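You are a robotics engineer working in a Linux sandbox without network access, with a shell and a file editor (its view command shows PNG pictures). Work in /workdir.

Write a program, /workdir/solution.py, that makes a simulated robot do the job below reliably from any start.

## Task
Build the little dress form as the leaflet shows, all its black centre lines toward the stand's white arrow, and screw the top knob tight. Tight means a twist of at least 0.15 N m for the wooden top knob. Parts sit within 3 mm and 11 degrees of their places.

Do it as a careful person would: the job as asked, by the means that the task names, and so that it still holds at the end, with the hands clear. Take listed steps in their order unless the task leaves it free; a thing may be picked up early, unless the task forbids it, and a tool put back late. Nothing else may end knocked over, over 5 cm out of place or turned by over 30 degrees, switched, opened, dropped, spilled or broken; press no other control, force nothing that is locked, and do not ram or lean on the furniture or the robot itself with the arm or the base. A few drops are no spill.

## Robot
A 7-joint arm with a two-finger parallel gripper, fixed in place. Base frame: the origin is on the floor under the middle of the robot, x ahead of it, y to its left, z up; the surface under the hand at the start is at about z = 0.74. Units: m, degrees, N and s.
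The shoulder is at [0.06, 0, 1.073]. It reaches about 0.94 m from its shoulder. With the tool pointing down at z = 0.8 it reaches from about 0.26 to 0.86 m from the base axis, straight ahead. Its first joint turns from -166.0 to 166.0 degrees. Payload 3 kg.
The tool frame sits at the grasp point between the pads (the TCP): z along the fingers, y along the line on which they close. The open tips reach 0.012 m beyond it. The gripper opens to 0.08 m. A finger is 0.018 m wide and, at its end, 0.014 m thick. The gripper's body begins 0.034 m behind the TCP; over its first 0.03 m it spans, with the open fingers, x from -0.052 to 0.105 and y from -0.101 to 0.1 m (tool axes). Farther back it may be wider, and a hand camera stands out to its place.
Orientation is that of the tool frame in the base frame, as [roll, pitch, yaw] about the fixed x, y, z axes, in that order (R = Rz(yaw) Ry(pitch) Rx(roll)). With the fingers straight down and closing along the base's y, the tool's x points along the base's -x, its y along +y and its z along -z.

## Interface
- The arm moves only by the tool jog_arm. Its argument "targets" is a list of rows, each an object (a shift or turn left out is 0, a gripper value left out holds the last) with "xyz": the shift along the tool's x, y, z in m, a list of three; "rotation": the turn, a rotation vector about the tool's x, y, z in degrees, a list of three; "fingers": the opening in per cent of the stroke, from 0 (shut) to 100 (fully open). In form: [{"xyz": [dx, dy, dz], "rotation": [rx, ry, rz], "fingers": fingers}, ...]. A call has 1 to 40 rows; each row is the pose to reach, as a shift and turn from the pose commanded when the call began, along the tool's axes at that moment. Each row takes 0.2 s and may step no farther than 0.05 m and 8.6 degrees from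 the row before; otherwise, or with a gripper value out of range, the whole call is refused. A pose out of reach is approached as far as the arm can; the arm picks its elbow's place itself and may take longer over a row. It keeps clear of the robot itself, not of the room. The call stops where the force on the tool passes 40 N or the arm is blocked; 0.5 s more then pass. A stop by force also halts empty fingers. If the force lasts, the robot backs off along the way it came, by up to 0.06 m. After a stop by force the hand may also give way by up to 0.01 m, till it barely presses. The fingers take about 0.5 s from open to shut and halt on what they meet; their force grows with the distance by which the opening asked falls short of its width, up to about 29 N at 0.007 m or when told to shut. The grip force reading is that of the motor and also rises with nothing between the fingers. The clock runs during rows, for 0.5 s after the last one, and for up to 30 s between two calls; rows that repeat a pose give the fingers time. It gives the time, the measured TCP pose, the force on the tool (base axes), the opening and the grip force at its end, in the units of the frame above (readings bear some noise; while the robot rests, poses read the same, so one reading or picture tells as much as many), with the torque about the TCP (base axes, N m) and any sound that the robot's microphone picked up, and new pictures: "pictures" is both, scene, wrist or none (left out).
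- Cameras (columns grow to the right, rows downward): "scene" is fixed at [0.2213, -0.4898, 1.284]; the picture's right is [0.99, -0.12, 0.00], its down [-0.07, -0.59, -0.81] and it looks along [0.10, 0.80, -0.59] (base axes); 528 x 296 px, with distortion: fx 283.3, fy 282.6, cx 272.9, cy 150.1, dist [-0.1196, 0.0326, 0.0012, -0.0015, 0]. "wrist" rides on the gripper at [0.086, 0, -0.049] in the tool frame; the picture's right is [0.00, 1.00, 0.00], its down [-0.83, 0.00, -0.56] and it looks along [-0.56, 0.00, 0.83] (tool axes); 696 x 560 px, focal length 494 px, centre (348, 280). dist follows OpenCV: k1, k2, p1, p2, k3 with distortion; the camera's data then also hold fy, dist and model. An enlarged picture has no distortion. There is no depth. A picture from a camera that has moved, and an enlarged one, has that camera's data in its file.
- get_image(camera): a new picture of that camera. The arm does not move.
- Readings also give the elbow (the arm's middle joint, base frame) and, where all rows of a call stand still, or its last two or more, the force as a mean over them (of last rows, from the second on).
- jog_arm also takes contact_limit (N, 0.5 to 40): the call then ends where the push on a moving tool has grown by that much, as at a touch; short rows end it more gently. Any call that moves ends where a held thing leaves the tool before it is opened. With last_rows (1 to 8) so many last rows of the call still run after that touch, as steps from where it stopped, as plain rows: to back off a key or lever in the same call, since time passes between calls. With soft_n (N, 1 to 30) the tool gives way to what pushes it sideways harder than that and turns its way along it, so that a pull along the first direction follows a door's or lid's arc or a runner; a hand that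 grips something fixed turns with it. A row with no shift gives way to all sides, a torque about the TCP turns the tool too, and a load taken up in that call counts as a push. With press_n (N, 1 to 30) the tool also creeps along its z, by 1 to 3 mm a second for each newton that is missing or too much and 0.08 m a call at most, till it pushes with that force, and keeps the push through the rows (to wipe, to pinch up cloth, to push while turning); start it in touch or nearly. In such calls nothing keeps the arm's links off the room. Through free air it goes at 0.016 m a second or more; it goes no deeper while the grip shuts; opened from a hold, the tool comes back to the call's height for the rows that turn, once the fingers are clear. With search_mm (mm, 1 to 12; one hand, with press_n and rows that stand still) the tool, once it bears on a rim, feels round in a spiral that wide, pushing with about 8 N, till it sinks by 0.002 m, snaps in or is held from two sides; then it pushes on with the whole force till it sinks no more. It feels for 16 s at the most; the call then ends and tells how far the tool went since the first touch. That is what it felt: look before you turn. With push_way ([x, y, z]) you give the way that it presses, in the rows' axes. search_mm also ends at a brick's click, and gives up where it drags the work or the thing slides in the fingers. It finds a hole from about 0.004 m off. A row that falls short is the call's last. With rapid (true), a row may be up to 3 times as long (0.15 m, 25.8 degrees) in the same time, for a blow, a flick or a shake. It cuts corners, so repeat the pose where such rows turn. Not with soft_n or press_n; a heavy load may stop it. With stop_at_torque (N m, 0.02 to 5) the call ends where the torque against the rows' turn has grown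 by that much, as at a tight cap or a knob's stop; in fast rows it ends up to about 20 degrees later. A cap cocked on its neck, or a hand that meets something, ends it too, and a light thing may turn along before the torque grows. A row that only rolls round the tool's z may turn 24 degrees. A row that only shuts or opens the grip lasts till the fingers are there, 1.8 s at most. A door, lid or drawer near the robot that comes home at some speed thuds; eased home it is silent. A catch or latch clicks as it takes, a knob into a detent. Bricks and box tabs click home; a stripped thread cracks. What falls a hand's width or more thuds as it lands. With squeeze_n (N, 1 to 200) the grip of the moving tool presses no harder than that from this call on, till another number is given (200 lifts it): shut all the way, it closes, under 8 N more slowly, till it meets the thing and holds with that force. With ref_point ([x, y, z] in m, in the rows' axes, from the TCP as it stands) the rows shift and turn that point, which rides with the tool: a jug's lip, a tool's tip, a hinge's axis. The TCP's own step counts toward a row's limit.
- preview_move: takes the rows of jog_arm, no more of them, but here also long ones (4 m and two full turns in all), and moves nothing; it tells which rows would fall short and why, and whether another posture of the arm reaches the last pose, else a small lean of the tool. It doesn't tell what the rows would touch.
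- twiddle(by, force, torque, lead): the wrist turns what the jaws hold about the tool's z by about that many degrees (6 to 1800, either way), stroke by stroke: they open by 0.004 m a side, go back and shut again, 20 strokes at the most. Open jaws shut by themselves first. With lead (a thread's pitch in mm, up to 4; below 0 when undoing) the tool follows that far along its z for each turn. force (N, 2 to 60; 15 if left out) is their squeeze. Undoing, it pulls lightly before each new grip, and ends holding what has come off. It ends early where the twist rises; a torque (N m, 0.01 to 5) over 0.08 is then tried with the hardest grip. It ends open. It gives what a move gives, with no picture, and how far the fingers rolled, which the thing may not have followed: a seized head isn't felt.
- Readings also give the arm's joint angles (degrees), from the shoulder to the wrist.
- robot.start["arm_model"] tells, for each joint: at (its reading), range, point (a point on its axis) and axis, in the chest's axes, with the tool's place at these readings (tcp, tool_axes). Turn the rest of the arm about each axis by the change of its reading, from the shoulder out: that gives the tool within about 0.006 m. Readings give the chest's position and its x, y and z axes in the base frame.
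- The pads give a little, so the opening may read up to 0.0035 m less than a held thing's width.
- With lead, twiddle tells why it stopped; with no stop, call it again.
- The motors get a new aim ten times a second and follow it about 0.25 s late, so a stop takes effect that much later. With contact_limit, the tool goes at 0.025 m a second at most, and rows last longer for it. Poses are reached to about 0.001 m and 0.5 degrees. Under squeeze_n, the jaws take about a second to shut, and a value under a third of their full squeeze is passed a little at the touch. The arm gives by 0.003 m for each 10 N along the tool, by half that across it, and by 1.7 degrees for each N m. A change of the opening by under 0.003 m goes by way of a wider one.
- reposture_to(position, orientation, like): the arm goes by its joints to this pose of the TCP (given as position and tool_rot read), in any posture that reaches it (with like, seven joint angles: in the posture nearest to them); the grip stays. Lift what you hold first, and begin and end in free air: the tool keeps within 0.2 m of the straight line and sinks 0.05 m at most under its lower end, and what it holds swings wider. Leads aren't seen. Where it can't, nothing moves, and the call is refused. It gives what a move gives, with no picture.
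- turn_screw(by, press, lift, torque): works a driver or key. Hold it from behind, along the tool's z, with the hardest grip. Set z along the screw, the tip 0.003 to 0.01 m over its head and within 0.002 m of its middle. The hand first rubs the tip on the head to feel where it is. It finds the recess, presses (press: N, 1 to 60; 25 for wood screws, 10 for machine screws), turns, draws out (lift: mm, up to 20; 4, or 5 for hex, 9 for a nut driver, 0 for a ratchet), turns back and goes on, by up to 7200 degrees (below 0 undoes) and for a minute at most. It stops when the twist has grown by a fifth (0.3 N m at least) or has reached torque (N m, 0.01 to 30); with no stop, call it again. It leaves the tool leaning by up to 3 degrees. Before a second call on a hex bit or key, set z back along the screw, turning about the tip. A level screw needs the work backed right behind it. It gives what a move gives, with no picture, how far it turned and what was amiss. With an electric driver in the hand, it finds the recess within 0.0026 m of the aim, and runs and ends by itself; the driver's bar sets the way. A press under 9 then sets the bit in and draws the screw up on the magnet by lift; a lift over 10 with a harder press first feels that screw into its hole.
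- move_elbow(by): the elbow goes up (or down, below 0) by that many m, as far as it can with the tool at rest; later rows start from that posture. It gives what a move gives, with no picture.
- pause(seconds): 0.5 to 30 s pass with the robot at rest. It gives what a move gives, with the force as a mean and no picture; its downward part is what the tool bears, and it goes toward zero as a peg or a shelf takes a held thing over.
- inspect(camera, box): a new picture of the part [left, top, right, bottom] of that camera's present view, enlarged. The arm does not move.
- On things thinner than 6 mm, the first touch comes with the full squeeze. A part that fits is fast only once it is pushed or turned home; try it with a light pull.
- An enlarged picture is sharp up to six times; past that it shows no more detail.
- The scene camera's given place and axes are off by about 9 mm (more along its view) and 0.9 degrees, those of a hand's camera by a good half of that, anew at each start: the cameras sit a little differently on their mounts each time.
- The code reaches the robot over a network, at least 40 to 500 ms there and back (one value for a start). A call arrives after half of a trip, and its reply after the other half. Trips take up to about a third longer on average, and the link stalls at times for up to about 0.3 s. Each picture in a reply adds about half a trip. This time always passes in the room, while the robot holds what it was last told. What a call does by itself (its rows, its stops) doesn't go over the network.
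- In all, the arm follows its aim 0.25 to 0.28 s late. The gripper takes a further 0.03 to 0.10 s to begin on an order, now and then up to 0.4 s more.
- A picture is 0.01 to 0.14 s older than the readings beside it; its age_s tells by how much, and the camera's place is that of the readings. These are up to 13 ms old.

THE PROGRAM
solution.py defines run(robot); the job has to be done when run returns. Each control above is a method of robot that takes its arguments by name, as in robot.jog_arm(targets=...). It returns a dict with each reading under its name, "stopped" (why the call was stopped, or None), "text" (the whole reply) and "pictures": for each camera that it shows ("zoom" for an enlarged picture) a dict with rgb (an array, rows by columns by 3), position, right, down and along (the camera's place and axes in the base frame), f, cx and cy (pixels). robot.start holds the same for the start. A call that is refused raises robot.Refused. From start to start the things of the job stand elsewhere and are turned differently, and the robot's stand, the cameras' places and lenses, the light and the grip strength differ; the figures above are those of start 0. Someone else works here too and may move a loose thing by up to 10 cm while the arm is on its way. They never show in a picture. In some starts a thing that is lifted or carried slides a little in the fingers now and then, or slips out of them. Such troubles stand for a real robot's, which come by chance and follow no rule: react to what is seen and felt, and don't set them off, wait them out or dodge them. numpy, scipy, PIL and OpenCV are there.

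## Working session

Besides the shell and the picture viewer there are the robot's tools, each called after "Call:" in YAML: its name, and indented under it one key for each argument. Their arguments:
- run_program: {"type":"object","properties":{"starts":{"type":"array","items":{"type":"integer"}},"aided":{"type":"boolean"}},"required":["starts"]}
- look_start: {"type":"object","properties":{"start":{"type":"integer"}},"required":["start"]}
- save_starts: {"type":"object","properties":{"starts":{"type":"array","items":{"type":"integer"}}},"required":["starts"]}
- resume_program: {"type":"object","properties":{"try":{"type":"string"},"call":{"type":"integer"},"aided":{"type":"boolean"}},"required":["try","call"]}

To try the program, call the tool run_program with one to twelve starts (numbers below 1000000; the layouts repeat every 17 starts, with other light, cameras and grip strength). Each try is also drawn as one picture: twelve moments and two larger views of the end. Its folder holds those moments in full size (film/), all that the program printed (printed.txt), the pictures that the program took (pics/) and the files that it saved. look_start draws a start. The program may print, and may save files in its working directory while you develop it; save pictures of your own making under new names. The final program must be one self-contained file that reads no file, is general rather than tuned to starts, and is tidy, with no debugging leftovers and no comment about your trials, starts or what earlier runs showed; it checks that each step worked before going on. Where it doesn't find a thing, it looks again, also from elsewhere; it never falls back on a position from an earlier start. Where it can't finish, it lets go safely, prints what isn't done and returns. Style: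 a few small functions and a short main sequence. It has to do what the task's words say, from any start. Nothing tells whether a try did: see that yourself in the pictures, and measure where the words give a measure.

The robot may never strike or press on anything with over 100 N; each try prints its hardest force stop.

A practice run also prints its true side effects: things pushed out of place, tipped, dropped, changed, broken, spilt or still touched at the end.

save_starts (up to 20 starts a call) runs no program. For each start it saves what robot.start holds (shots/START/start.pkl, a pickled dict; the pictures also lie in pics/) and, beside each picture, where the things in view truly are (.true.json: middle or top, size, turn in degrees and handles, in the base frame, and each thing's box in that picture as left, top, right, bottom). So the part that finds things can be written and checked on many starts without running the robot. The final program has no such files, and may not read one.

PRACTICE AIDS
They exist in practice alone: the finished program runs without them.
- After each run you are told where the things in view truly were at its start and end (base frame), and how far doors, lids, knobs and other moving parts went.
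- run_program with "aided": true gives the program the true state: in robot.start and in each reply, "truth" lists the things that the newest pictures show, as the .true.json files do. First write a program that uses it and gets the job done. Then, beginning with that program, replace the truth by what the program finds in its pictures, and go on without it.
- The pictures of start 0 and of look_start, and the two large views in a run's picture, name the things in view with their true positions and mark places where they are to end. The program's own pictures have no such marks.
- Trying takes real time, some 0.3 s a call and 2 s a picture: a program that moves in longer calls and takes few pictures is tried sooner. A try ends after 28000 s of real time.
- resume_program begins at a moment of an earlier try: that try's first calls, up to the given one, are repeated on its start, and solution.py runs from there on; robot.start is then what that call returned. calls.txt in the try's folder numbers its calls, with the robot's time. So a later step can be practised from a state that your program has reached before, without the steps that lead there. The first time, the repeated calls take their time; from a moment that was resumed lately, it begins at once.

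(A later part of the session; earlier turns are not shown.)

```bash
cd /workdir && cat src/a_geometry.py src/b_shapes.py src/c_vision.py
```

```text
"""Builds the quarter-scale dress form of the leaflet, guided by the hand camera and by touch."""
import itertools
from dataclasses import dataclass, replace

import cv2
import numpy as np
from scipy import ndimage
from scipy.spatial import cKDTree
from scipy.spatial.transform import Rotation

MM = 0.001
UP = np.array([0.0, 0.0, 1.0])
TABLE_Z = 0.74
ARM_ROOT = np.array([0.06, 0.0, 1.073])


class Setback(Exception):
    """A step did not work; it may be tried again."""


# ---------------------------------------------------------------- poses (4 x 4 matrices)

def frame(position=(0, 0, 0), turn=(0, 0, 0)):
    """The pose with that position and that rotation vector (degrees)."""
    pose = np.eye(4)
    pose[:3, :3] = Rotation.from_rotvec(np.array(turn, float), degrees=True).as_matrix()
    pose[:3, 3] = position
    return pose


def upright(xy, z, yaw):
    return frame([xy[0], xy[1], z], [0, 0, yaw])


def apply(pose, points):
    return np.asarray(points, float) @ pose[:3, :3].T + pose[:3, 3]


def inverse(pose):
    return np.linalg.inv(pose)


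def raised(pose, height):
    return frame(height * UP) @ pose


def turn_of(pose):
    return Rotation.from_matrix(pose[:3, :3]).as_rotvec(degrees=True)


def bearing(vector):
    return np.degrees(np.arctan2(vector[1], vector[0]))


def toward(angle):
    return np.array([np.cos(np.radians(angle)), np.sin(np.radians(angle)), 0.0])


def wrap(angle, low=-180.0):
    return (angle - low) % 360 + low


def distance(a, b):
    """Horizontal distance between two poses."""
    return np.linalg.norm(a[:2, 3] - b[:2, 3])


def unit(vector):
    return vector / np.linalg.norm(vector)


def tilt(pose):
    return np.degrees(np.arccos(np.clip(abs(pose[2, 2]), 0, 1)))


# ---------------------------------------------------------------- what the things look like
# Sizes are in mm; a thing's x points to its front and its z up from its foot.
# A paint is two tones (see `tones`), relative to the table cloth: as it looks dull and in glare.

def paint(*tone, glare=None):
    return np.array([*tone, *(glare or tone)], float)


LINEN, BLACK, HOLE = paint(0.33, 0.5, 0), paint(-0.55, 0.42, 0.1), paint(-0.48, 0.6, -0.12)
BEECH, WALNUT, BORE = paint(0.13, 0.71, -0.12), paint(-0.2, 1.03, -0.1), paint(-0.25, 0.72, -0.1)
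IRON, WHITE, POST = paint(-0.2, 0.37, 0.19), paint(0.47, 0.38, 0.17), paint(-0.3, 0.1, 0.05, glare=(0.2, 0.3, 0.15))
BRASS, STEEL = paint(0, 0.75, -0.5, glare=(0.6, 0.45, 0)), paint(0, 0.37, 0.17, glare=(0.55, 0.37, 0.17))
BLUE, RED, GREEN, YELLOW = paint(0, -0.2, 0.75), paint(-0.05, 1.9, 0), paint(-0.1, -0.3, -0.35), paint(0.25, 0.8, -0.65)
SHADE = paint(-0.42, -0.06, -0.03)


class Shape:
    """A pile of flat painted plates. Drawn from the lowest up, they hide one another rightly."""

    def __init__(self, plates):
        self.plates = plates
        self.heights = MM * np.array([z for z, _, _ in plates], float)
        self.paints = np.array([colour for _, _, colour in plates], np.float32)
        self.points = MM * np.vstack([np.column_stack([rim, np.full(len(rim), z)]) for z, rim, _ in plates])
        self.starts = np.cumsum([0] + [len(rim) for _, rim, _ in plates])
        self.high = self.points.max(0)
        self.corners = np.array(list(itertools.product(*zip(self.points.min(0), self.high))))
        rims = np.split(self.points, self.starts[1:-1])
        dense = np.vstack([np.vstack(np.linspace(rim, np.roll(rim, 1, 0), 2 + 36 // len(rim))) for rim in rims])[::-1]
        self.cloud = dense[np.unique(np.round(dense / (4 * MM)) @ [1, 1e3, 1e6], return_index=True)[1]]

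    def carrying(self, loads):
        """This shape together with others, given as (shape, nearly upright pose on this one)."""
        moved = [(z + pose[2, 3] / MM, rim @ pose[:2, :2].T + z * pose[:2, 2] + pose[:2, 3] / MM, colour)
                 for shape, pose in loads for z, rim, colour in shape.plates]
        return Shape(self.plates + moved)


def oval(a, b, power=2.0):
    rays = np.array([toward(angle)[:2] for angle in range(0, 360, 10)])
    return rays / np.sum(abs(rays) ** power, 1, keepdims=True) ** (1 / power) * [a, b]


def oblong(a, b):
    return np.array([[a, b], [-a, b], [-a, -b], [a, -b]], float)


def loft(profile, rim, colour, at=(0, 0)):
    """Plates through rows of (height, half depth, half width); steep walls lie in shade."""
    heights, depths, widths = np.array(profile, float).T
    z = np.linspace(heights[0], heights[-1], int(np.ptp(heights) / 0.75) + 2)
    a, b = np.interp(z, heights, depths), np.interp(z, heights, widths)
    shade = 1 - np.sin(np.arctan(-np.gradient((a + b) / 2, z))).clip(0)
    shade[-1] = 0
    return [(z[i], rim(a[i], b[i]) + at, colour + shade[i] * SHADE) for i in range(len(z))]


def block(a, b, low, high, colour, at=(0, 0)):
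    return loft([(low, a, b), (high, a, b)], oblong, colour, at)


def turned(profile, colour, at=(0, 0)):
    return loft([(z, radius, radius) for z, radius in profile], oval, colour, at)


def section(profile, band=None, line_on_top=True):
    """A linen slice of the body, with its band, its black centre line and its square hole."""
    top, plates = profile[-1][0], []
    for z, rim, colour in loft(profile, lambda a, b: oval(a, b, 2.5), LINEN):
        if band is not None and abs(z - top / 2) < 2.6:
            colour = colour - LINEN + band
        front = rim[:, 0].max()
        back = 5.5 if line_on_top else front - (3 if z < top else 0)
        plates += [(z, rim, colour), (z, oblong((front - back) / 2, 1.6) + [(front + back) / 2, 0], BLACK)]
    return plates + [(top, oblong(5.5, 5.5), HOLE)]


def ring(radius, bore, colour):
    return turned([(0, radius), (6, radius)], colour) + [(6, oval(bore, bore), BORE)]


def socket(y):
    return block(6.2, 6.2, 17, 25, BRASS, (0, y)) + [(25, oblong(3.5, 3.5) + (0, y), HOLE)]


SHAPES = {name: Shape(plates) for name, plates in {
    'brass ring': ring(22.5, 7.5, BRASS),
    'hip': section([(0, 27, 44), (18, 28, 46), (36, 25.5, 42)], BLUE),
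    'waist': section([(0, 25.5, 42), (16, 24, 39), (32, 24.5, 40)], RED),
    'rib': section([(0, 24.5, 40), (14, 26, 42), (28, 27.5, 44.5)], GREEN),
    'chest': section([(0, 27.5, 44.5), (16, 29, 48), (32, 27, 49)], YELLOW),
    'shoulder': section([(0, 27, 49), (6, 26, 50), (13, 24, 55), (18, 22, 53), (24, 18, 38), (30, 14, 18)],
                        line_on_top=False) + socket(43) + socket(-43),
    'neck': section([(0, 16, 17.5), (8, 14.5, 15), (20, 14.5, 14.5)]),
    'steel ring': ring(15, 3.5, STEEL),
    'knob': turned([(0, 8), (10, 8), (14, 13.5), (23.5, 13.5), (28.5, 9), (31, 2)], WALNUT),
    'arm': turned([(-136, 7), (-70, 10.3), (-10, 12), (0, 11), (7, 5)], LINEN, (28, 0))
           + block(11, 4.6, 0.5, 2.3, STEEL, (7.5, 0)) + block(3, 3, -20, 0.4, STEEL),
    'stand': turned([(0, 66), (5, 66), (20, 10.5), (50, 10.5)], IRON)
             + [(15, np.array([[60, 0], [35, 11], [35, -11]]), WHITE)]
             + loft([(50, 5, 5), (228, 5, 5), (232, 3, 3)], oblong, POST)
             + turned([(232, 3), (246, 3), (249, 1.8)], STEEL),
    'ring rest': block(62.5, 22, 0, 2, BEECH) + block(11, 11, 2, 8, BEECH, (-32, 0)) + block(11, 11, 2, 8, BEECH, (37.5, 0)),
    'arm rest': block(34, 34, 0, 8, IRON) + block(11, 11, 8, 134, BEECH) + block(27, 12, 134, 160, BEECH),
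}.items()}
ARMS = ('first arm', 'second arm')
SHAPES.update(dict.fromkeys(ARMS, SHAPES.pop('arm')))


@dataclass(eq=False)
class Thing:
    """A shape at a pose, and how well its edges agreed with the pictures there (0 to 1)."""
    shape: Shape
    pose: np.ndarray
    agreement: float = 0.0

    @property
    def place(self):
        return self.pose[:3, 3]

    @property
    def cloud(self):
        return apply(self.pose, self.shape.cloud)


# ---------------------------------------------------------------- fitting shapes to pictures

def tones(rgb):
    """Brightness, redness and blueness as logarithms, so that a change of light only shifts them."""
    red, green, blue = np.moveaxis(np.log(np.asarray(rgb, np.float32) + 12), -1, 0)
    return np.stack([(red + green + blue) / 5, 2 * (red - green), 1.2 * (blue - green)], -1)


def sample(image, spots):
    return cv2.remap(image, spots.astype(np.float32), None, cv2.INTER_LINEAR)


@dataclass
class View:
    """A picture in tones, the pixels that no finger hides (`seen`), and the camera that took it."""
    image: np.ndarray
    seen: np.ndarray
    camera: np.ndarray
    focal: float
    centre: np.ndarray

    def pixels(self, points):
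        local = (points - self.camera[:3, 3]) @ self.camera[:3, :3]
        return self.centre + self.focal * local[..., :2] / np.maximum(local[..., 2:], 0.005)

    def shows(self, points):
        return sample(self.seen, self.pixels(np.atleast_2d(points))[None])[0] > 0

    def window(self, points, grain, margin):
        """The part of the picture around the points, with pixels no finer than `grain` there."""
        native = np.median(np.linalg.norm(points - self.camera[:3, 3], axis=1)) / self.focal
        scale = min(1.0, native / grain)
        spots = self.pixels(points)
        low = np.maximum(spots.min(0) - margin / scale, 0).astype(int)
        high = np.minimum(spots.max(0) + margin / scale, self.seen.shape[::-1]).astype(int)
        if min(high - low) * scale < 8:
            return None
        image, seen = (cv2.resize(layer[low[1]:high[1], low[0]:high[0]], None, fx=scale, fy=scale,
                                  interpolation=cv2.INTER_AREA) for layer in (self.image, self.seen))
        return View(image, seen, self.camera, self.focal * scale, (self.centre - low + 0.5) * scale - 0.5)


def draw(things, view, fine=2):
    """How the view would show the things on the cloth: paints, and each pixel's height on the first thing."""
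    size, plates = np.array(view.seen.shape[::-1]), []
    for thing in things:
        bounds = view.pixels(apply(thing.pose, thing.shape.corners))
        if all(bounds.max(0) > 0) and all(bounds.min(0) < size):
            shape = thing.shape
            spots = (((view.pixels(apply(thing.pose, shape.points)) + 0.5) * fine - 0.5) * 16).round().astype(np.int32)
            plates += [(thing.place[2] + z, spots[a:b], colour, z if thing is things[0] else np.nan)
                       for z, a, b, colour in zip(shape.heights, shape.starts, shape.starts[1:], shape.paints)
                       if thing.place[2] + z < view.camera[2, 3] - 0.02]
    plates.sort(key=lambda plate: plate[0])
    canvas = np.zeros(fine * size[::-1], np.uint16)
    for number, plate in enumerate(plates, 1):
        cv2.fillConvexPoly(canvas, plate[1], number, shift=4)
    paints = np.array([np.zeros(6)] + [plate[2] for plate in plates], np.float32)
    heights = np.array([np.nan] + [plate[3] for plate in plates])
    topmost = cv2.dilate(canvas, np.ones((fine + 2, fine + 2)))[fine // 2::fine, fine // 2::fine]
    return cv2.resize(paints.take(canvas, 0), None, fx=1 / fine, fy=1 / fine, interpolation=cv2.INTER_LINEAR), heights[topmost]


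def outline(drawn, usable):
    """Pixels on the sharp edges of a drawing, and the direction across each."""
    dx, dy = (cv2.Sobel(drawn, -1, *order, scale=1 / 8) for order in ((1, 0), (0, 1)))
    xx, xy, yy = (np.einsum('rck,rck->rc', a, b) for a, b in ((dx, dx), (dx, dy), (dy, dy)))
    strength = np.hypot(xx - yy, 2 * xy)
    rows, columns = np.nonzero((strength > 0.14 ** 2) & usable)
    angle = np.arctan2(2 * xy[rows, columns], (xx - yy)[rows, columns]) / 2
    spots, normals = np.column_stack([columns, rows]), np.column_stack([np.cos(angle), np.sin(angle)])
    if not len(spots):
        return spots, normals
    crest = strength[rows, columns] >= sample(strength, spots[:, None] + [[-1], [1]] * normals[:, None]).max(1)
    return spots[crest], normals[crest]


@dataclass
class Edges:
    """Points on a thing's edges, and the lines of a view on which they were found."""
    view: View
    points: np.ndarray
    normals: np.ndarray
    found: np.ndarray
    weights: np.ndarray
    agreement: np.ndarray


def match_edges(thing, around, view, grain, reach):
    """Seeks each drawn edge of the thing in the picture, up to `reach` pixels to either side."""
    view = view.window(thing.cloud, grain, reach + 6)
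    if view is None:
        return None
    drawn, heights = draw([thing, *around], view)
    drawn = cv2.GaussianBlur(drawn, (0, 0), 0.7)
    spots, normals = outline(drawn, np.isfinite(heights) & (cv2.erode(view.seen, np.ones((5, 5)), borderValue=0) > 0))
    if len(spots) < 12:
        return None

    def slopes(image, half):
        return np.diff(sample(image, spots[:, None] + np.arange(-half, half + 1)[:, None] * normals[:, None]), axis=1)

    wanted = np.stack([slopes(drawn[..., :3], 2), slopes(drawn[..., 3:], 2)])
    wanted /= np.linalg.norm(wanted, axis=(2, 3), keepdims=True) + 0.01
    shown = slopes(cv2.GaussianBlur(view.image, (0, 0), 0.6), reach + 2)
    shown = np.lib.stride_tricks.sliding_window_view(shown, 4, axis=1)
    overlap = np.einsum('lnkc,nsck->lns', wanted, shown).max(0)
    likeness = overlap / np.sqrt((shown ** 2).sum((2, 3)) + 0.06 ** 2)
    shifts, each = np.arange(-reach, reach + 1), np.arange(len(spots))
    best = np.argmax(likeness + 0.3 * np.tanh(3 * overlap) - 0.2 * (shifts / reach) ** 2, 1).clip(1, 2 * reach - 1)
    left, peak, right = (overlap[each, best + k] for k in (-1, 0, 1))
    shift = shifts[best] + np.clip((right - left) / np.maximum(4 * peak - 2 * left - 2 * right, 1e-6), -1, 1)
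    camera = inverse(thing.pose) @ view.camera
    rays = np.column_stack([(spots - view.centre) / view.focal, np.ones(len(spots))]) @ camera[:3, :3].T
    points = camera[:3, 3] + rays * ((heights[spots[:, 1], spots[:, 0]] - camera[2, 3]) / rays[:, 2])[:, None]
    weights = np.clip(2 * likeness[each, best] - 0.8, 0, 1) * min(1, 100 / len(spots))
    return Edges(view, points, normals, spots + shift[:, None] * normals, weights, likeness[:, reach].clip(0))


def edge_equations(edges, pose, pivot, camera):
    """The misses in pixels, and their slopes by a step (mm, degrees) of the pivot and of the camera."""
    seen = apply(inverse(camera) @ pose, edges.points)
    flat = seen[:, :2] / seen[:, 2:]
    misses = np.sum((edges.view.centre + edges.view.focal * flat - edges.found) * edges.normals, 1)
    slope = np.column_stack([edges.normals, -np.sum(edges.normals * flat, 1)]) * edges.view.focal / seen[:, 2:]
    own, lever = slope @ camera[:3, :3].T @ pivot[:3, :3], apply(inverse(pivot) @ pose, edges.points)
    degree = np.radians(1)
    return misses, np.hstack([own * MM, np.cross(lever, own) * degree, -slope * MM, -np.cross(seen, slope) * degree])


def nudge(step):
    return frame(step[:3] * MM, step[3:])


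FIXED, ON_TABLE, ROUND_ON_TABLE = (0,) * 6, (20, 20, 0, 0, 0, 20), (20, 20, 0, 0, 0, 0)
CAMERA_PLAY = (6, 6, 12, 1, 1, 1)
WIDE = ((2.5 * MM, 10), (2 * MM, 7))
ROUGH = ((2 * MM, 5), (1.2 * MM, 3), (0.8 * MM, 2))
FINE = ((2 * MM, 5), (1.2 * MM, 4), (0.6 * MM, 4), (0.3 * MM, 3), (0.3 * MM, 2))


def adjust(things, views, stages, play=ON_TABLE, around=(), pivot=None, camera_play=FIXED):
    """Moves the things, and the camera on its mount, till the drawn edges lie on the pictured ones.

    A play is the freedom along and about the axes of the pivot, in mm and degrees. Returns the
    camera's step and the evidence: above 0 where more edges were found than missed.
    """
    starts, pivots = [t.pose for t in things], [t.pose if pivot is None else pivot for t in things]
    scale, steps = np.array([*play * len(things), *camera_play], float), np.zeros(6 * len(things) + 6)
    shift = np.eye(4)
    for grain, reach in stages:
        matches = [(i, view.camera, edges) for i, thing in enumerate(things) for view in views
                   if (edges := match_edges(thing, [t for t in (*things, *around) if t is not thing],
                                            replace(view, camera=view.camera @ shift), grain, reach))]
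        for tolerance in (reach / 2, reach / 3, reach / 4, reach / 4):
            normal, pull = np.eye(len(steps)), -steps
            for i, camera, edges in matches:
                own = np.r_[6 * i:6 * i + 6, len(steps) - 6:len(steps)]
                misses, slopes = edge_equations(edges, things[i].pose, pivots[i], camera @ shift)
                slopes, weights = slopes * scale[own], edges.weights / (1 + (misses / tolerance) ** 2)
                normal[np.ix_(own, own)] += slopes.T * weights @ slopes
                pull[own] -= slopes.T * weights @ misses
            steps = steps + np.linalg.solve(normal, pull)
            *moves, shift = (nudge(step) for step in (steps * scale).reshape(-1, 6))
            for thing, start, centre, move in zip(things, starts, pivots, moves):
                thing.pose = centre @ move @ inverse(centre) @ start
    evidence = 0.0
    for i, thing in enumerate(things):
        agreement = np.concatenate([np.zeros(5)] + [edges.agreement for j, _, edges in matches if j == i])
        thing.agreement, evidence = agreement.mean(), evidence + np.sum(agreement - 0.45)
    return shift, evidence
```

```bash
cd /workdir && cat src/d_table.py src/e_reach.py
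```

```text
# ---------------------------------------------------------------- the table and what stands on it

CELL, LEAFLET_SLOPE = 4 * MM, 0.5
CELLS = np.stack(np.meshgrid(np.arange(-0.6, 1.15, CELL), np.arange(-0.7, 1.15, CELL), [TABLE_Z + 15 * MM]), -1)[:, :, 0]


def disc(cells):
    return cv2.getStructuringElement(cv2.MORPH_ELLIPSE, (cells, cells))


class Table:
    """A chart of the table: its edges, and where the pictures show bare cloth or something unknown."""

    def __init__(self, views, known=()):
        hues = [cv2.GaussianBlur(view.image[..., 1:], (0, 0), 1.2) for view in views]
        every = np.vstack([hue[::4, ::4].reshape(-1, 2) for hue in hues])
        self.cloth = np.median(every[every[:, 0] < np.percentile(every[:, 0], 12) + 0.07], 0)
        self.bare, looked = np.zeros((2, *CELLS.shape[:2]), bool)
        for view, hue in zip(views, hues):
            spots, seen = view.pixels(CELLS), view.seen.copy()
            green = (hue[..., 0] < self.cloth[0] + 0.19) & (abs(hue[..., 1] - self.cloth[1]) < 0.12) & (seen > 0)
            self.bare |= cv2.morphologyEx(sample(green.astype(np.uint8), spots), cv2.MORPH_OPEN, disc(4)) > 0
            for thing in known:
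                cover = cv2.convexHull(view.pixels(thing.cloud).astype(np.int32))
                cv2.fillConvexPoly(seen, cover, 0)
            looked |= cv2.erode(sample(seen, spots), disc(7)) > 0
        self.find_edges()
        local = apply(inverse(self.pose), CELLS)[..., :2]
        self.inside = np.all((local > 2 * CELL) & (local < self.size - 2 * CELL), -1)
        self.covered = cv2.morphologyEx((self.inside & looked & ~self.bare).astype(np.uint8), cv2.MORPH_OPEN, disc(3))

    def find_edges(self):
        """The table's pose (at its near right corner, x into its depth) and size, as far as seen."""
        pieces, _ = ndimage.label(self.bare)
        cloth = CELLS[pieces == np.argmax(np.bincount(pieces[self.bare]))]
        rim = cv2.approxPolyDP(cv2.convexHull(cloth[:, :2].astype(np.float32)), 2 * CELL, True)[:, 0]
        sides = np.roll(rim, -1, 0) - rim
        inward = np.column_stack([-sides[:, 1], sides[:, 0]])
        facing = np.sum(inward * (rim - ARM_ROOT[:2]), 1) > 0
        turn = upright((0, 0), TABLE_Z, bearing(inward[np.argmax(np.linalg.norm(sides, axis=1) * facing)]))
        local = apply(inverse(turn), cloth)[:, :2]
        self.pose, self.size = turn @ frame([*local.min(0), 0]), np.ptp(local, axis=0)

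    def holds(self, points):
        """Whether the points lie over the table, well away from its edges."""
        local = apply(inverse(self.pose), points)[:, :2]
        return np.all((local > 0.03) & (local < self.size - 0.03))

    def blobs(self):
        """The middle and the half width of everything that covers the cloth."""
        width = cv2.GaussianBlur(cv2.distanceTransform(self.covered, cv2.DIST_L2, 5) * CELL, (0, 0), 1)
        peaks, count = ndimage.label((width >= cv2.dilate(width, disc(11))) & (width > CELL))
        found = []
        for k in np.argsort(-np.array(ndimage.maximum(width, peaks, range(1, count + 1)))) + 1:
            middle = np.array([*CELLS[peaks == k].mean(0)[:2], TABLE_Z])
            if all(np.linalg.norm(middle - other) > 0.02 for other, _ in found):
                found.append((middle, width[peaks == k].max()))
        return found

    def walls(self):
        """Points on walls, which may stand at all edges but the near one."""
        (depth, length), heights = self.size, np.arange(0, 0.7, 0.025)
        foot = [(x, y) for x in np.arange(-0.3, depth, 0.015) for y in (0, length)]
        foot += [(depth, y) for y in np.arange(0, length, 0.015)]
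        return apply(self.pose, [(x, y, z) for x, y in foot for z in heights])

    def clutter(self):
        """Points on unknown things: small ones are low, a large one is a leaflet that leans back."""
        pieces, count = ndimage.label(self.covered)
        clouds = [np.zeros((0, 3))]
        for k in range(1, count + 1):
            local = apply(inverse(self.pose), CELLS[pieces == k]) * [1, 1, 0] + 0.025 * UP
            if len(local) * CELL ** 2 > 0.012:
                strips = ((local[:, 1] - local[:, 1].min()) / (2 * CELL)).astype(int)
                feet = ndimage.grey_opening(ndimage.minimum(local[:, 0], strips, np.arange(strips.max() + 1)), 7)
                local = [(foot + z * LEAFLET_SLOPE, local[:, 1].min() + (2 * strip + 1) * CELL, z)
                         for strip, foot in enumerate(feet) for z in np.arange(0, 0.28, 2 * CELL)]
            clouds.append(apply(self.pose, local))
        return np.vstack(clouds)


def guess_poses(shape, yaws, spot, views):
    """For each yaw, how much the shape resembles the steepest view near a spot, and at which pose."""
    top, radius = spot + min(shape.high[2], 0.025) * UP, max(shape.high[:2])
    rim = np.array([toward(angle) for angle in range(0, 360, 45)])
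    view = max(views, key=lambda v: v.shows(top + radius * rim).mean() - np.linalg.norm((v.camera[:3, 3] - spot)[:2]))
    window = view.window(top + (0.03 + 1.5 * radius) * rim, radius / 20, 2)
    if window is None:
        return []
    guesses, body = [], shape.cloud[shape.cloud[:, 2] < 0.04]
    for yaw in yaws:
        pose = upright(spot, spot[2], yaw)
        spots = window.pixels(apply(pose, body))
        low, high = np.maximum(spots.min(0) - 3, 0).astype(int), np.maximum(spots.max(0) + 4, 0).astype(int)
        drawn = draw([Thing(shape, pose)], window, 1)[0][low[1]:high[1], low[0]:high[0]]
        if min(drawn.shape[:2]) < 8:
            continue
        pattern = cv2.GaussianBlur(drawn[..., :3] + drawn[..., 3:], (0, 0), 0.7)
        _, likeness, _, corner = cv2.minMaxLoc(cv2.matchTemplate(window.image, pattern, cv2.TM_CCOEFF_NORMED))
        ray = window.camera[:3, :3] @ [*(window.pixels(top) + corner - low - window.centre) / window.focal, 1]
        place = window.camera[:3, 3] + ray * (top[2] - window.camera[2, 3]) / ray[2]
        guesses.append((likeness, upright(place, spot[2], yaw), view))
    return sorted(guesses, key=lambda guess: -guess[0])


def hue_miss(thing, view, cloth):
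    """How far the hues inside the thing's outline are from its own."""
    window = view.window(thing.cloud, 1.5 * MM, 2)
    if window is None:
        return 1.0
    drawn, heights = draw([thing], window, 1)
    inside = cv2.erode(np.isfinite(heights) * window.seen, disc(5)) > 0
    misses = np.linalg.norm(drawn[inside].reshape(-1, 2, 3)[..., 1:] - (window.image[inside][:, None, 1:] - cloth), axis=2)
    return np.median(np.append(misses.min(1), 1))


def candidates(shape, is_round, blobs, views, cloth):
    """The shape, fitted in one view at each of the blobs that resemble it most."""
    half_width = min(np.ptp(shape.cloud[shape.cloud[:, 2] < 0.02, :2], axis=0)) / 2
    yaws, play = ([0], ROUND_ON_TABLE) if is_round else (range(0, 360, 12), ON_TABLE)
    guesses = [guess for spot, width in blobs if 0.3 < width / half_width < 1.7
               for guess in guess_poses(shape, yaws, spot, views)[:1]]
    guesses.sort(key=lambda guess: hue_miss(Thing(shape, guess[1]), guess[2], cloth) - guess[0])
    for _, pose, view in guesses[:4]:
        thing = Thing(shape, pose)
        adjust([thing], [view], ROUGH[:2], play)
        if thing.agreement > 0.25 and hue_miss(thing, view, cloth) < 0.35:
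            yield thing


def best_facing(thing, facings, views, play):
    """The thing fitted to all views, in the best of the turns in which it looks alike."""
    turns = [Thing(thing.shape, thing.pose @ frame(turn=[0, 0, facing])) for facing in facings]
    return max(turns, key=lambda turned_thing: adjust([turned_thing], views, ROUGH, play)[1])


# ---------------------------------------------------------------- where the arm can go

UPPER_ARM, FOREARM, LONGEST_SPAN = 0.3266, 0.3928, 0.712
TRAVEL_Z, ROOM = 1.075, 5 * MM
HAND_BOXES = MM * np.array([
    [[-22, -102, -100], [22, 102, -34]], [[-54, -33, -100], [0, 33, -44]], [[-38, -100, -115], [0, 40, -85]],
    [[70, -18, -90], [111, 18, -48]], [[0, -15, -110], [100, 15, -74]], [[0, -30, -160], [90, 30, -107]]])
HAND_CORNERS = np.array([corner for box in HAND_BOXES for corner in itertools.product(*box.T)])


def finger_boxes(gap):
    boxes = MM * np.array([[[-9, 0, -12], [9, 16, 12]], [[-11, 0, -34], [11, 27, -12]]]) + [0, gap / 2, 0]
    return np.vstack([boxes, np.sort(boxes * [1, -1, 1], axis=1)])


def hand_pose(position, heading, lean=0):
    """Fingers down and the camera looking along `heading`; a lean swings the fingertips that way too."""
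    return frame(position, [0, 0, heading]) @ frame(turn=[0, 180 - lean, 0])


def heading_of(pose):
    return bearing(pose[:3, 1]) - 90


def polar(pose):
    """Distance and bearing from the arm's first joint."""
    offset = pose[:2, 3] - ARM_ROOT[:2]
    return np.linalg.norm(offset), bearing(offset)


def around_robot(radius, angle, z):
    return np.array([*(ARM_ROOT + radius * toward(angle))[:2], z])


class Posture:
    """The arm, elbow up, with the tool at a pose."""

    def __init__(self, pose):
        along, outward = pose[:3, 2], toward(polar(pose)[1])
        knuckle, forearm = pose[:3, 3] - 0.207 * along, outward
        crossing = np.cross(np.eye(3), -along)
        for _ in range(3):
            side = unit(crossing @ (forearm + outward * forearm[2] ** 4))
            back = crossing @ side
            wrist = knuckle + 0.088 * back
            self.span = np.linalg.norm(wrist - ARM_ROOT)
            out = (wrist - ARM_ROOT) / self.span
            ahead = min((UPPER_ARM ** 2 - FOREARM ** 2 + self.span ** 2) / (2 * self.span), UPPER_ARM)
            elbow = ARM_ROOT + ahead * out + np.sqrt(max(0, UPPER_ARM ** 2 - ahead ** 2)) * unit(UP - out[2] * out)
            line = unit(wrist - elbow)
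            forearm = unit(line - 0.215 * unit(UP - line[2] * line))
        self.last_joint = wrap(-bearing(back @ pose[:3, :3]), -225)
        self.possible = 0.25 < self.span < LONGEST_SPAN and forearm @ back < 0.4 and -200 < self.last_joint < 110
        self.capsules = [(knuckle + 0.09 * along, knuckle - 0.04 * along, 0.047), (knuckle, wrist, 0.057), (wrist, elbow, 0.06),
                         (wrist + 0.075 * side, wrist + 0.07 * side - 0.18 * forearm, 0.056)]


def within_reach(pose):
    """The pose, drawn toward the robot as far as the arm's length calls for."""
    while Posture(pose).span > LONGEST_SPAN - 4 * MM and polar(pose)[0] > 0.4:
        pose = frame(-5 * MM * toward(polar(pose)[1])) @ pose
    return pose


def box_distances(boxes, points):
    outside = np.maximum(boxes[:, :1] - points, points - boxes[:, 1:]).clip(0)
    return np.sqrt(np.einsum('bpk,bpk->bp', outside, outside).min(initial=1))


def clearance(pose, gap, cloud):
    """How far hand and arm stay from the points and the table; the fingers may come nearer by ROOM."""
    posture = Posture(pose)
    if not posture.possible:
        return -1.0
    near = apply(inverse(pose), cloud[np.abs(cloud - pose[:3, 3]).max(1) < 0.19])
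    room = [box_distances(HAND_BOXES, near), apply(pose, HAND_CORNERS)[:, 2].min() - TABLE_Z,
            (box_distances(finger_boxes(gap), near) or -ROOM) + ROOM]
    high = cloud[cloud[:, 2] > pose[2, 3]]
    for start, end, radius in posture.capsules:
        share = ((high - start) @ (end - start) / np.sum((end - start) ** 2)).clip(0, 1)
        room.append(np.linalg.norm(high - start - share[:, None] * (end - start), axis=1).min(initial=1) - radius)
    return min(room)


def between(start, goal, spin=0.0):
    """Poses one row apart, in a straight line to the goal; `spin` is the turn about the vertical."""
    turn, shift = turn_of(inverse(start) @ frame(turn=[0, 0, -spin]) @ goal), goal[:3, 3] - start[:3, 3]
    count = int(max(np.linalg.norm(shift) / 0.033, (np.linalg.norm(turn) + abs(spin)) / 7.5)) + 1
    return [frame(start[:3, 3] + share * shift, [0, 0, share * spin]) @ frame(turn=turn_of(start)) @ frame(turn=share * turn)
            for share in np.arange(1, count + 1) / count]


def through(waypoints):
    return [pose for start, goal in zip(waypoints, waypoints[1:]) for pose in between(start, goal)]


def swing(start, goal, last_joint):
    """Poses in an arc around the robot, turning the way that the last joint allows."""
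    (near, first), (far, last) = polar(start), polar(goal)
    rough = wrap(last - first) + last_joint - Posture(goal).last_joint
    poses = between(start, goal, rough + wrap(heading_of(goal) - heading_of(start) - rough))
    for share, pose in zip(np.arange(1, len(poses)) / len(poses), poses):
        pose[:2, 3] = around_robot(near + share * (far - near), first + share * wrap(last - first), 0)[:2]
    return [*map(within_reach, poses[:-1]), goal]


def at_height(pose, z):
    return raised(pose, z - pose[2, 3])


def way_up(pose, height=TRAVEL_Z):
    """Poses from this one to the travel height: straight up as far as the arm reaches, then inward too."""
    height = max(height, pose[2, 3])
    straight = [p for z in np.linspace(pose[2, 3], height, 12) if Posture(p := at_height(pose, z)).span < LONGEST_SPAN - 2 * MM]
    return [*straight[-1:], within_reach(at_height(pose, height))]
```

```bash
cd /workdir && cat src/f_hand.py src/g_bench.py
```

```text
# ---------------------------------------------------------------- moving the hand and taking pictures

def camera_pose(picture):
    axes = np.column_stack([picture['right'], picture['down'], picture['along']])
    return frame(picture['position'], Rotation.from_matrix(axes).as_rotvec(degrees=True))


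class Hand:
    """The robot's tool and its camera, whose true place on its mount is `mount` off the given one."""

    def __init__(self, robot):
        self.robot, self.reading = robot, robot.start
        self.mount, self.holding, self.walls = np.eye(4), False, np.zeros((0, 3))

    @property
    def pose(self):
        turn = Rotation.from_euler('xyz', self.reading['tool_rot'], degrees=True)
        return frame(self.reading['position'], turn.as_rotvec(degrees=True))

    @property
    def gap(self):
        return self.reading['finger_gap']

    @property
    def down(self):
        """Straight down, in the tool's axes."""
        return (-self.pose[2, :3]).tolist()

    @property
    def calibrated(self):
        return not np.array_equal(self.mount, np.eye(4))

    def call(self, control, **arguments):
        try:
            self.reading = getattr(self.robot, control)(**arguments)
        except self.robot.Refused as refusal:
            raise Setback(f'a move was refused: {refusal}') from None
        if self.holding and self.gap < 4 * MM:
            self.holding = False
            raise Setback('it slipped out of the fingers')
        return self.reading['stopped']

    def follow(self, poses, **options):
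        """Goes through the poses; tells why it stopped, if it did."""
        for first in range(0, len(poses), 20):
            steps = [inverse(self.pose) @ pose for pose in poses[first:first + 20]]
            rows = [{'xyz': step[:3, 3].tolist(), 'rotation': turn_of(step).tolist()} for step in steps]
            if stopped := self.call('jog_arm', targets=rows, **options):
                return stopped
        return None

    def glide(self, poses):
        """Goes through poses in free air."""
        stopped = self.follow(poses)
        if np.linalg.norm(self.pose[:3, 3] - poses[-1][:3, 3]) > 8 * MM:
            raise Setback(f'the hand did not get through: {stopped}')

    def move(self, *waypoints):
        self.glide(through([self.pose, *waypoints]))

    def settle(self, goal):
        """Moves, and corrects what the move left over."""
        for _ in range(4):
            self.move(goal)
            miss = inverse(self.pose) @ goal
            if np.linalg.norm(miss[:3, 3]) < 0.45 * MM and np.linalg.norm(turn_of(miss)) < 0.5:
                return

    def lower(self, depth, force):
        """Goes straight down till it feels that force; returns how much of the way is left."""
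        goal = raised(self.pose, -depth)
        self.follow(between(self.pose, goal), contact_limit=force)
        return self.pose[2, 3] - goal[2, 3]

    def rise(self, height=TRAVEL_Z):
        if self.pose[2, 3] < height - 5 * MM:
            self.move(*way_up(self.pose, height))

    def travel(self, goal):
        """Goes over everything to a pose; near a wall it does its turning over the middle of the table."""
        self.rise()
        joint = self.reading['joint angles'][6]
        poses = swing(self.pose, goal, joint)
        if min(clearance(pose, self.gap, self.walls) for pose in poses) < min(0.02, clearance(goal, self.gap, self.walls)):
            middle = around_robot(0.45, 50, max(self.pose[2, 3], goal[2, 3]))
            before, after = (hand_pose(middle, 50 - np.clip(angle, -190, 100)) for angle in (joint, Posture(goal).last_joint))
            poses = swing(self.pose, before, joint) + swing(before, after, joint) + swing(after, goal, Posture(after).last_joint)
        self.glide(poses)

    def open(self, gap=0.08):
        self.holding = False
        self.call('jog_arm', targets=[{'fingers': float(min(100, gap / 0.0008))}] * 2)

    def grip(self, width):
        self.call('jog_arm', targets=[{'fingers': 0}])
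        if not width - 5 * MM < self.gap < width + 3 * MM:
            found = self.gap
            self.open(max(width, found) + 0.016)
            raise Setback(f'the fingers closed to {found / MM:.0f} mm, not {width / MM:.0f}')
        self.holding = True

    def look(self):
        """A view from the hand camera, once the arm has come to rest."""
        self.call('jog_arm', targets=[{}] * 3, pictures='wrist')
        picture = self.reading['pictures']['wrist']
        view = View(tones(picture['rgb']), np.ones(picture['rgb'].shape[:2], np.uint8), camera_pose(picture) @ self.mount,
                    picture['f'], np.array([picture['cx'], picture['cy']]) - 0.5)
        slack = np.array([[-1], [1]]) * (1.5 * MM if self.calibrated else 6 * MM)
        for box in finger_boxes(self.gap) + slack:
            corners = apply(self.pose, list(itertools.product(*box.T)))
            cv2.fillConvexPoly(view.seen, cv2.convexHull(view.pixels(corners).astype(np.int32)), 0)
        return view


# ---------------------------------------------------------------- the parts, and what is known of the bench

@dataclass
class Part:
    """The height of a part's seat on the stand, and how it is held (mm and degrees, in its own axes)."""
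    seat: float
    width: float
    fingertips: float
    headings: tuple
    middle: float = 0.0


ANY, SQUARE, ACROSS = tuple(range(0, 360, 15)), (0, 90, 180, 270), (90, 270)
ALONG_HOOK = (0, 180, 15, -15, 165, 195, 28, -28, 152, 208)
PARTS = {
    'brass ring': Part(50, 45, -4.5, ANY), 'hip': Part(56, 56, 18, ACROSS), 'waist': Part(92, 50, 14, ACROSS),
    'rib': Part(124, 55, 10, ACROSS), 'chest': Part(152, 58, 14, ACROSS), 'shoulder': Part(184, 53, 4, ACROSS),
    'neck': Part(214, 31, 5, SQUARE), 'steel ring': Part(234, 30, -4.5, SQUARE), 'knob': Part(240, 27, 9, ANY),
    **dict.fromkeys(ARMS, Part(209, 24, -15, ALONG_HOOK, middle=28))}
STEPS = tuple(PARTS)
PARTS.update({'stand': Part(0, 10, 208, SQUARE), 'arm rest': Part(0, 24, 142, (0, 180)), 'ring rest': Part(0, 0, 0, ANY, 6)})
RINGS = ('brass ring', 'steel ring')
ROUND = (*RINGS, 'knob')
HANGING = frame(turn=[0, 3, 0])
AS_DELIVERED = {
    'brass ring': ('ring rest', frame([-32 * MM, 0, 8 * MM])),
    'steel ring': ('ring rest', frame([37.5 * MM, 0, 8 * MM])),
    'first arm': ('arm rest', frame([16.5 * MM, 0, 160 * MM]) @ HANGING),
    'second arm': ('arm rest', frame([-16.5 * MM, 0, 160 * MM], [0, 0, 180]) @ HANGING)}
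FACINGS = {'neck': SQUARE, 'stand': range(0, 360, 20), 'arm rest': (0, 90), **dict.fromkeys(ROUND, (0,))}
SURE = 0.5


def play_of(name, upward=0):
    """How a thing may differ from where it is expected: mm along, and degrees about, its own axes."""
    return (20, 20, upward, *[5 * (name in ARMS)] * 2, 20 * (name not in ROUND))


def overviews(angles):
    """Hand poses that look out over the table from near the robot."""
    return [hand_pose(around_robot(0.45, angle, 1.2), angle, -15) for angle in angles]


def back_views(angles):
    """Hand poses that look down on the far side of the table."""
    return [hand_pose(around_robot(0.66, angle, 1.2), angle + 180, -22) for angle in angles]


def close_views(stand, headings=None):
    """Hand poses that look down on the stand, from three sides unless headings are given."""
    headings = headings or polar(stand.pose)[1] + np.array([-95, 20, 140])
    return [within_reach(hand_pose(stand.place + 0.34 * UP + 0.025 * toward(heading), heading, -5)) for heading in headings]


class Bench:
    """Where the things are, which of them carries which, and what else is in the way."""

    def __init__(self, hand):
        self.hand, self.table, self.fixtures = hand, None, None
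        self.things = {name: Thing(shape, np.eye(4)) for name, shape in SHAPES.items()}
        self.carriers, self.found, self.homes = {}, set(), {}
        for name, (carrier, pose) in AS_DELIVERED.items():
            self.carriers[name], self.things[name].pose = carrier, pose

    def group(self, name):
        """The names of a thing and of what it carries."""
        return [name] + [rider for rider, carrier in self.carriers.items() if carrier == name]

    def whole(self, name):
        """A thing and what it carries, as one."""
        base, *riders = (self.things[member] for member in self.group(name))
        loads = [(rider.shape, inverse(base.pose) @ rider.pose) for rider in riders]
        return Thing(base.shape.carrying(loads) if loads else base.shape, base.pose)

    def put(self, name, pose):
        step = pose @ inverse(self.things[name].pose)
        for member in self.group(name):
            self.things[member].pose = step @ self.things[member].pose

    def loosen(self, name):
        """Notes that a part is carried no longer."""
        self.carriers.pop(name, None)
        self.found.add(name)

    def is_found(self, name):
        return self.carriers.get(name, name) in self.found

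    def is_fitted(self, name):
        return self.carriers.get(name) == 'stand'

    def others(self, *names):
        """The things that have been found, but for these."""
        return [thing for name, thing in self.things.items() if name not in names and self.is_found(name)]

    def standing(self):
        return [name for name in self.things if name not in self.carriers]

    def seats(self, name):
        """The poses in which a part may sit on the form."""
        if name not in ARMS:
            seat = raised(self.things['stand'].pose, PARTS[name].seat * MM)
            return [seat @ frame(turn=[0, 0, turn]) for turn in (range(0, 360, 30) if name in ROUND else [0])]
        sockets = [self.things['shoulder'].pose @ frame([0, side * 43 * MM, 25 * MM], [0, 0, side * 90]) for side in (1, -1)]
        return [socket for socket in sockets if all(distance(socket, self.things[arm].pose) > 0.01 for arm in ARMS if arm != name)]

    def look_from(self, poses):
        views = []
        for pose in poses:
            if clearance(pose, self.hand.gap, self.hand.walls) > 0.02:
                self.hand.travel(pose)
                views.append(self.hand.look())
        return views

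    def confirm(self, name, views, upward=0):
        """Whether the views show the thing about where it was; if so, its pose is corrected."""
        thing = self.whole(name)
        adjust([thing], views, FINE, play_of(name, upward), self.others(*self.group(name)))
        if thing.agreement > SURE:
            self.put(name, thing.pose)
        return thing.agreement > SURE

    def confirm_on(self, name, carrier, place, views):
        """Whether the views show the part at that place on a carrier; if so, it is noted as carried."""
        before, self.things[name].pose = self.things[name].pose, place
        if self.confirm(name, views, upward=2):
            miss = inverse(place) @ self.things[name].pose
            if carrier != 'stand' or (np.linalg.norm(miss[:3, 3]) < 3 * MM and np.linalg.norm(turn_of(miss)) < 11):
                self.carriers[name] = carrier
                self.found.discard(name)
                return True
        self.things[name].pose = before
        return False

    def calibrate(self, things, views, stages):
        """Finds how the camera sits on its mount, from things that the views show from several sides."""
        shift, _ = adjust(things, views, stages, camera_play=CAMERA_PLAY)
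        self.hand.mount = self.hand.mount @ shift
        for view in views:
            view.camera = view.camera @ shift

    def seek_on_table(self, names, views):
        """Seeks things among whatever covers the cloth."""
        table = Table(views, self.others())
        blobs = table.blobs()
        options = [(name, best_facing(thing, FACINGS.get(name, (0, 180)), views, play_of(name))) for name in names
                   for thing in candidates(self.whole(name).shape, name in ROUND, blobs, views, table.cloth)]
        for name, thing in sorted(options, key=lambda option: -option[1].agreement):
            taken = any(distance(thing.pose, other.pose) < 0.02 for other in self.others())
            if name not in self.found and thing.agreement > SURE and not taken:
                self.put(name, thing.pose)
                self.found.add(name)

    def recognise(self, views):
        """Seeks what is missing, on the table, on the rests and on the form; tells whether all is found."""
        self.seek_on_table([name for name in self.standing() if name not in self.found], views)
        for name in STEPS:
            rest, place = AS_DELIVERED.get(name, (None, None))
            if name in RINGS and self.carriers.get(name) == rest and rest in self.found and not self.confirm(name, views):
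                del self.carriers[name]
                self.seek_on_table([name], views)
            places = [(rest, self.things[rest].pose @ place)] if rest in self.found else []
            if 'stand' in self.found and all(map(self.is_fitted, STEPS[:STEPS.index(name)])):
                places += [('stand', seat) for seat in self.seats(name)[:2]]
            for carrier, place in places:
                if name not in self.carriers and name not in self.found:
                    self.confirm_on(name, carrier, place, views)
        return all(map(self.is_found, self.things))

    def first_calibration(self, views):
        """Adds close views of the stand, and calibrates the camera on it."""
        table = Table(views)
        stands = list(candidates(SHAPES['stand'], False, table.blobs(), views, table.cloth))
        if not stands:
            raise Setback('the stand is not to be seen')
        stand = max(stands, key=lambda thing: thing.agreement)
        views += self.look_from(close_views(stand))
        self.calibrate([stand], views, WIDE + FINE)

    def survey(self):
        """Looks over the whole table, and from further places while something is missing."""
        views = self.look_from(overviews((10, 50, 90)))
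        if not self.hand.calibrated:
            self.hand.walls = Table(views).walls()
        views += self.look_from(back_views((85, 50, 15)))
        if not self.hand.calibrated:
            self.first_calibration(views)
        elif 'stand' in self.found:
            views += self.look_from(close_views(self.things['stand']))
        self.found -= {name for name in self.found if not self.confirm(name, views)}
        further = [overviews((125, 70, 30, -20)), back_views((0, 32, 68, 105))]
        while not self.recognise(views) and further:
            views += self.look_from(further.pop(0))
        wholes = {name: self.whole(name) for name in self.found}
        self.calibrate(list(wholes.values()), views, FINE)
        for name, whole in wholes.items():
            self.put(name, whole.pose)
            self.homes.setdefault(name, whole.pose)
        self.table = Table(views, self.others())
        self.hand.walls = self.table.walls()
        self.fixtures = np.vstack([self.hand.walls, self.table.clutter()])
```

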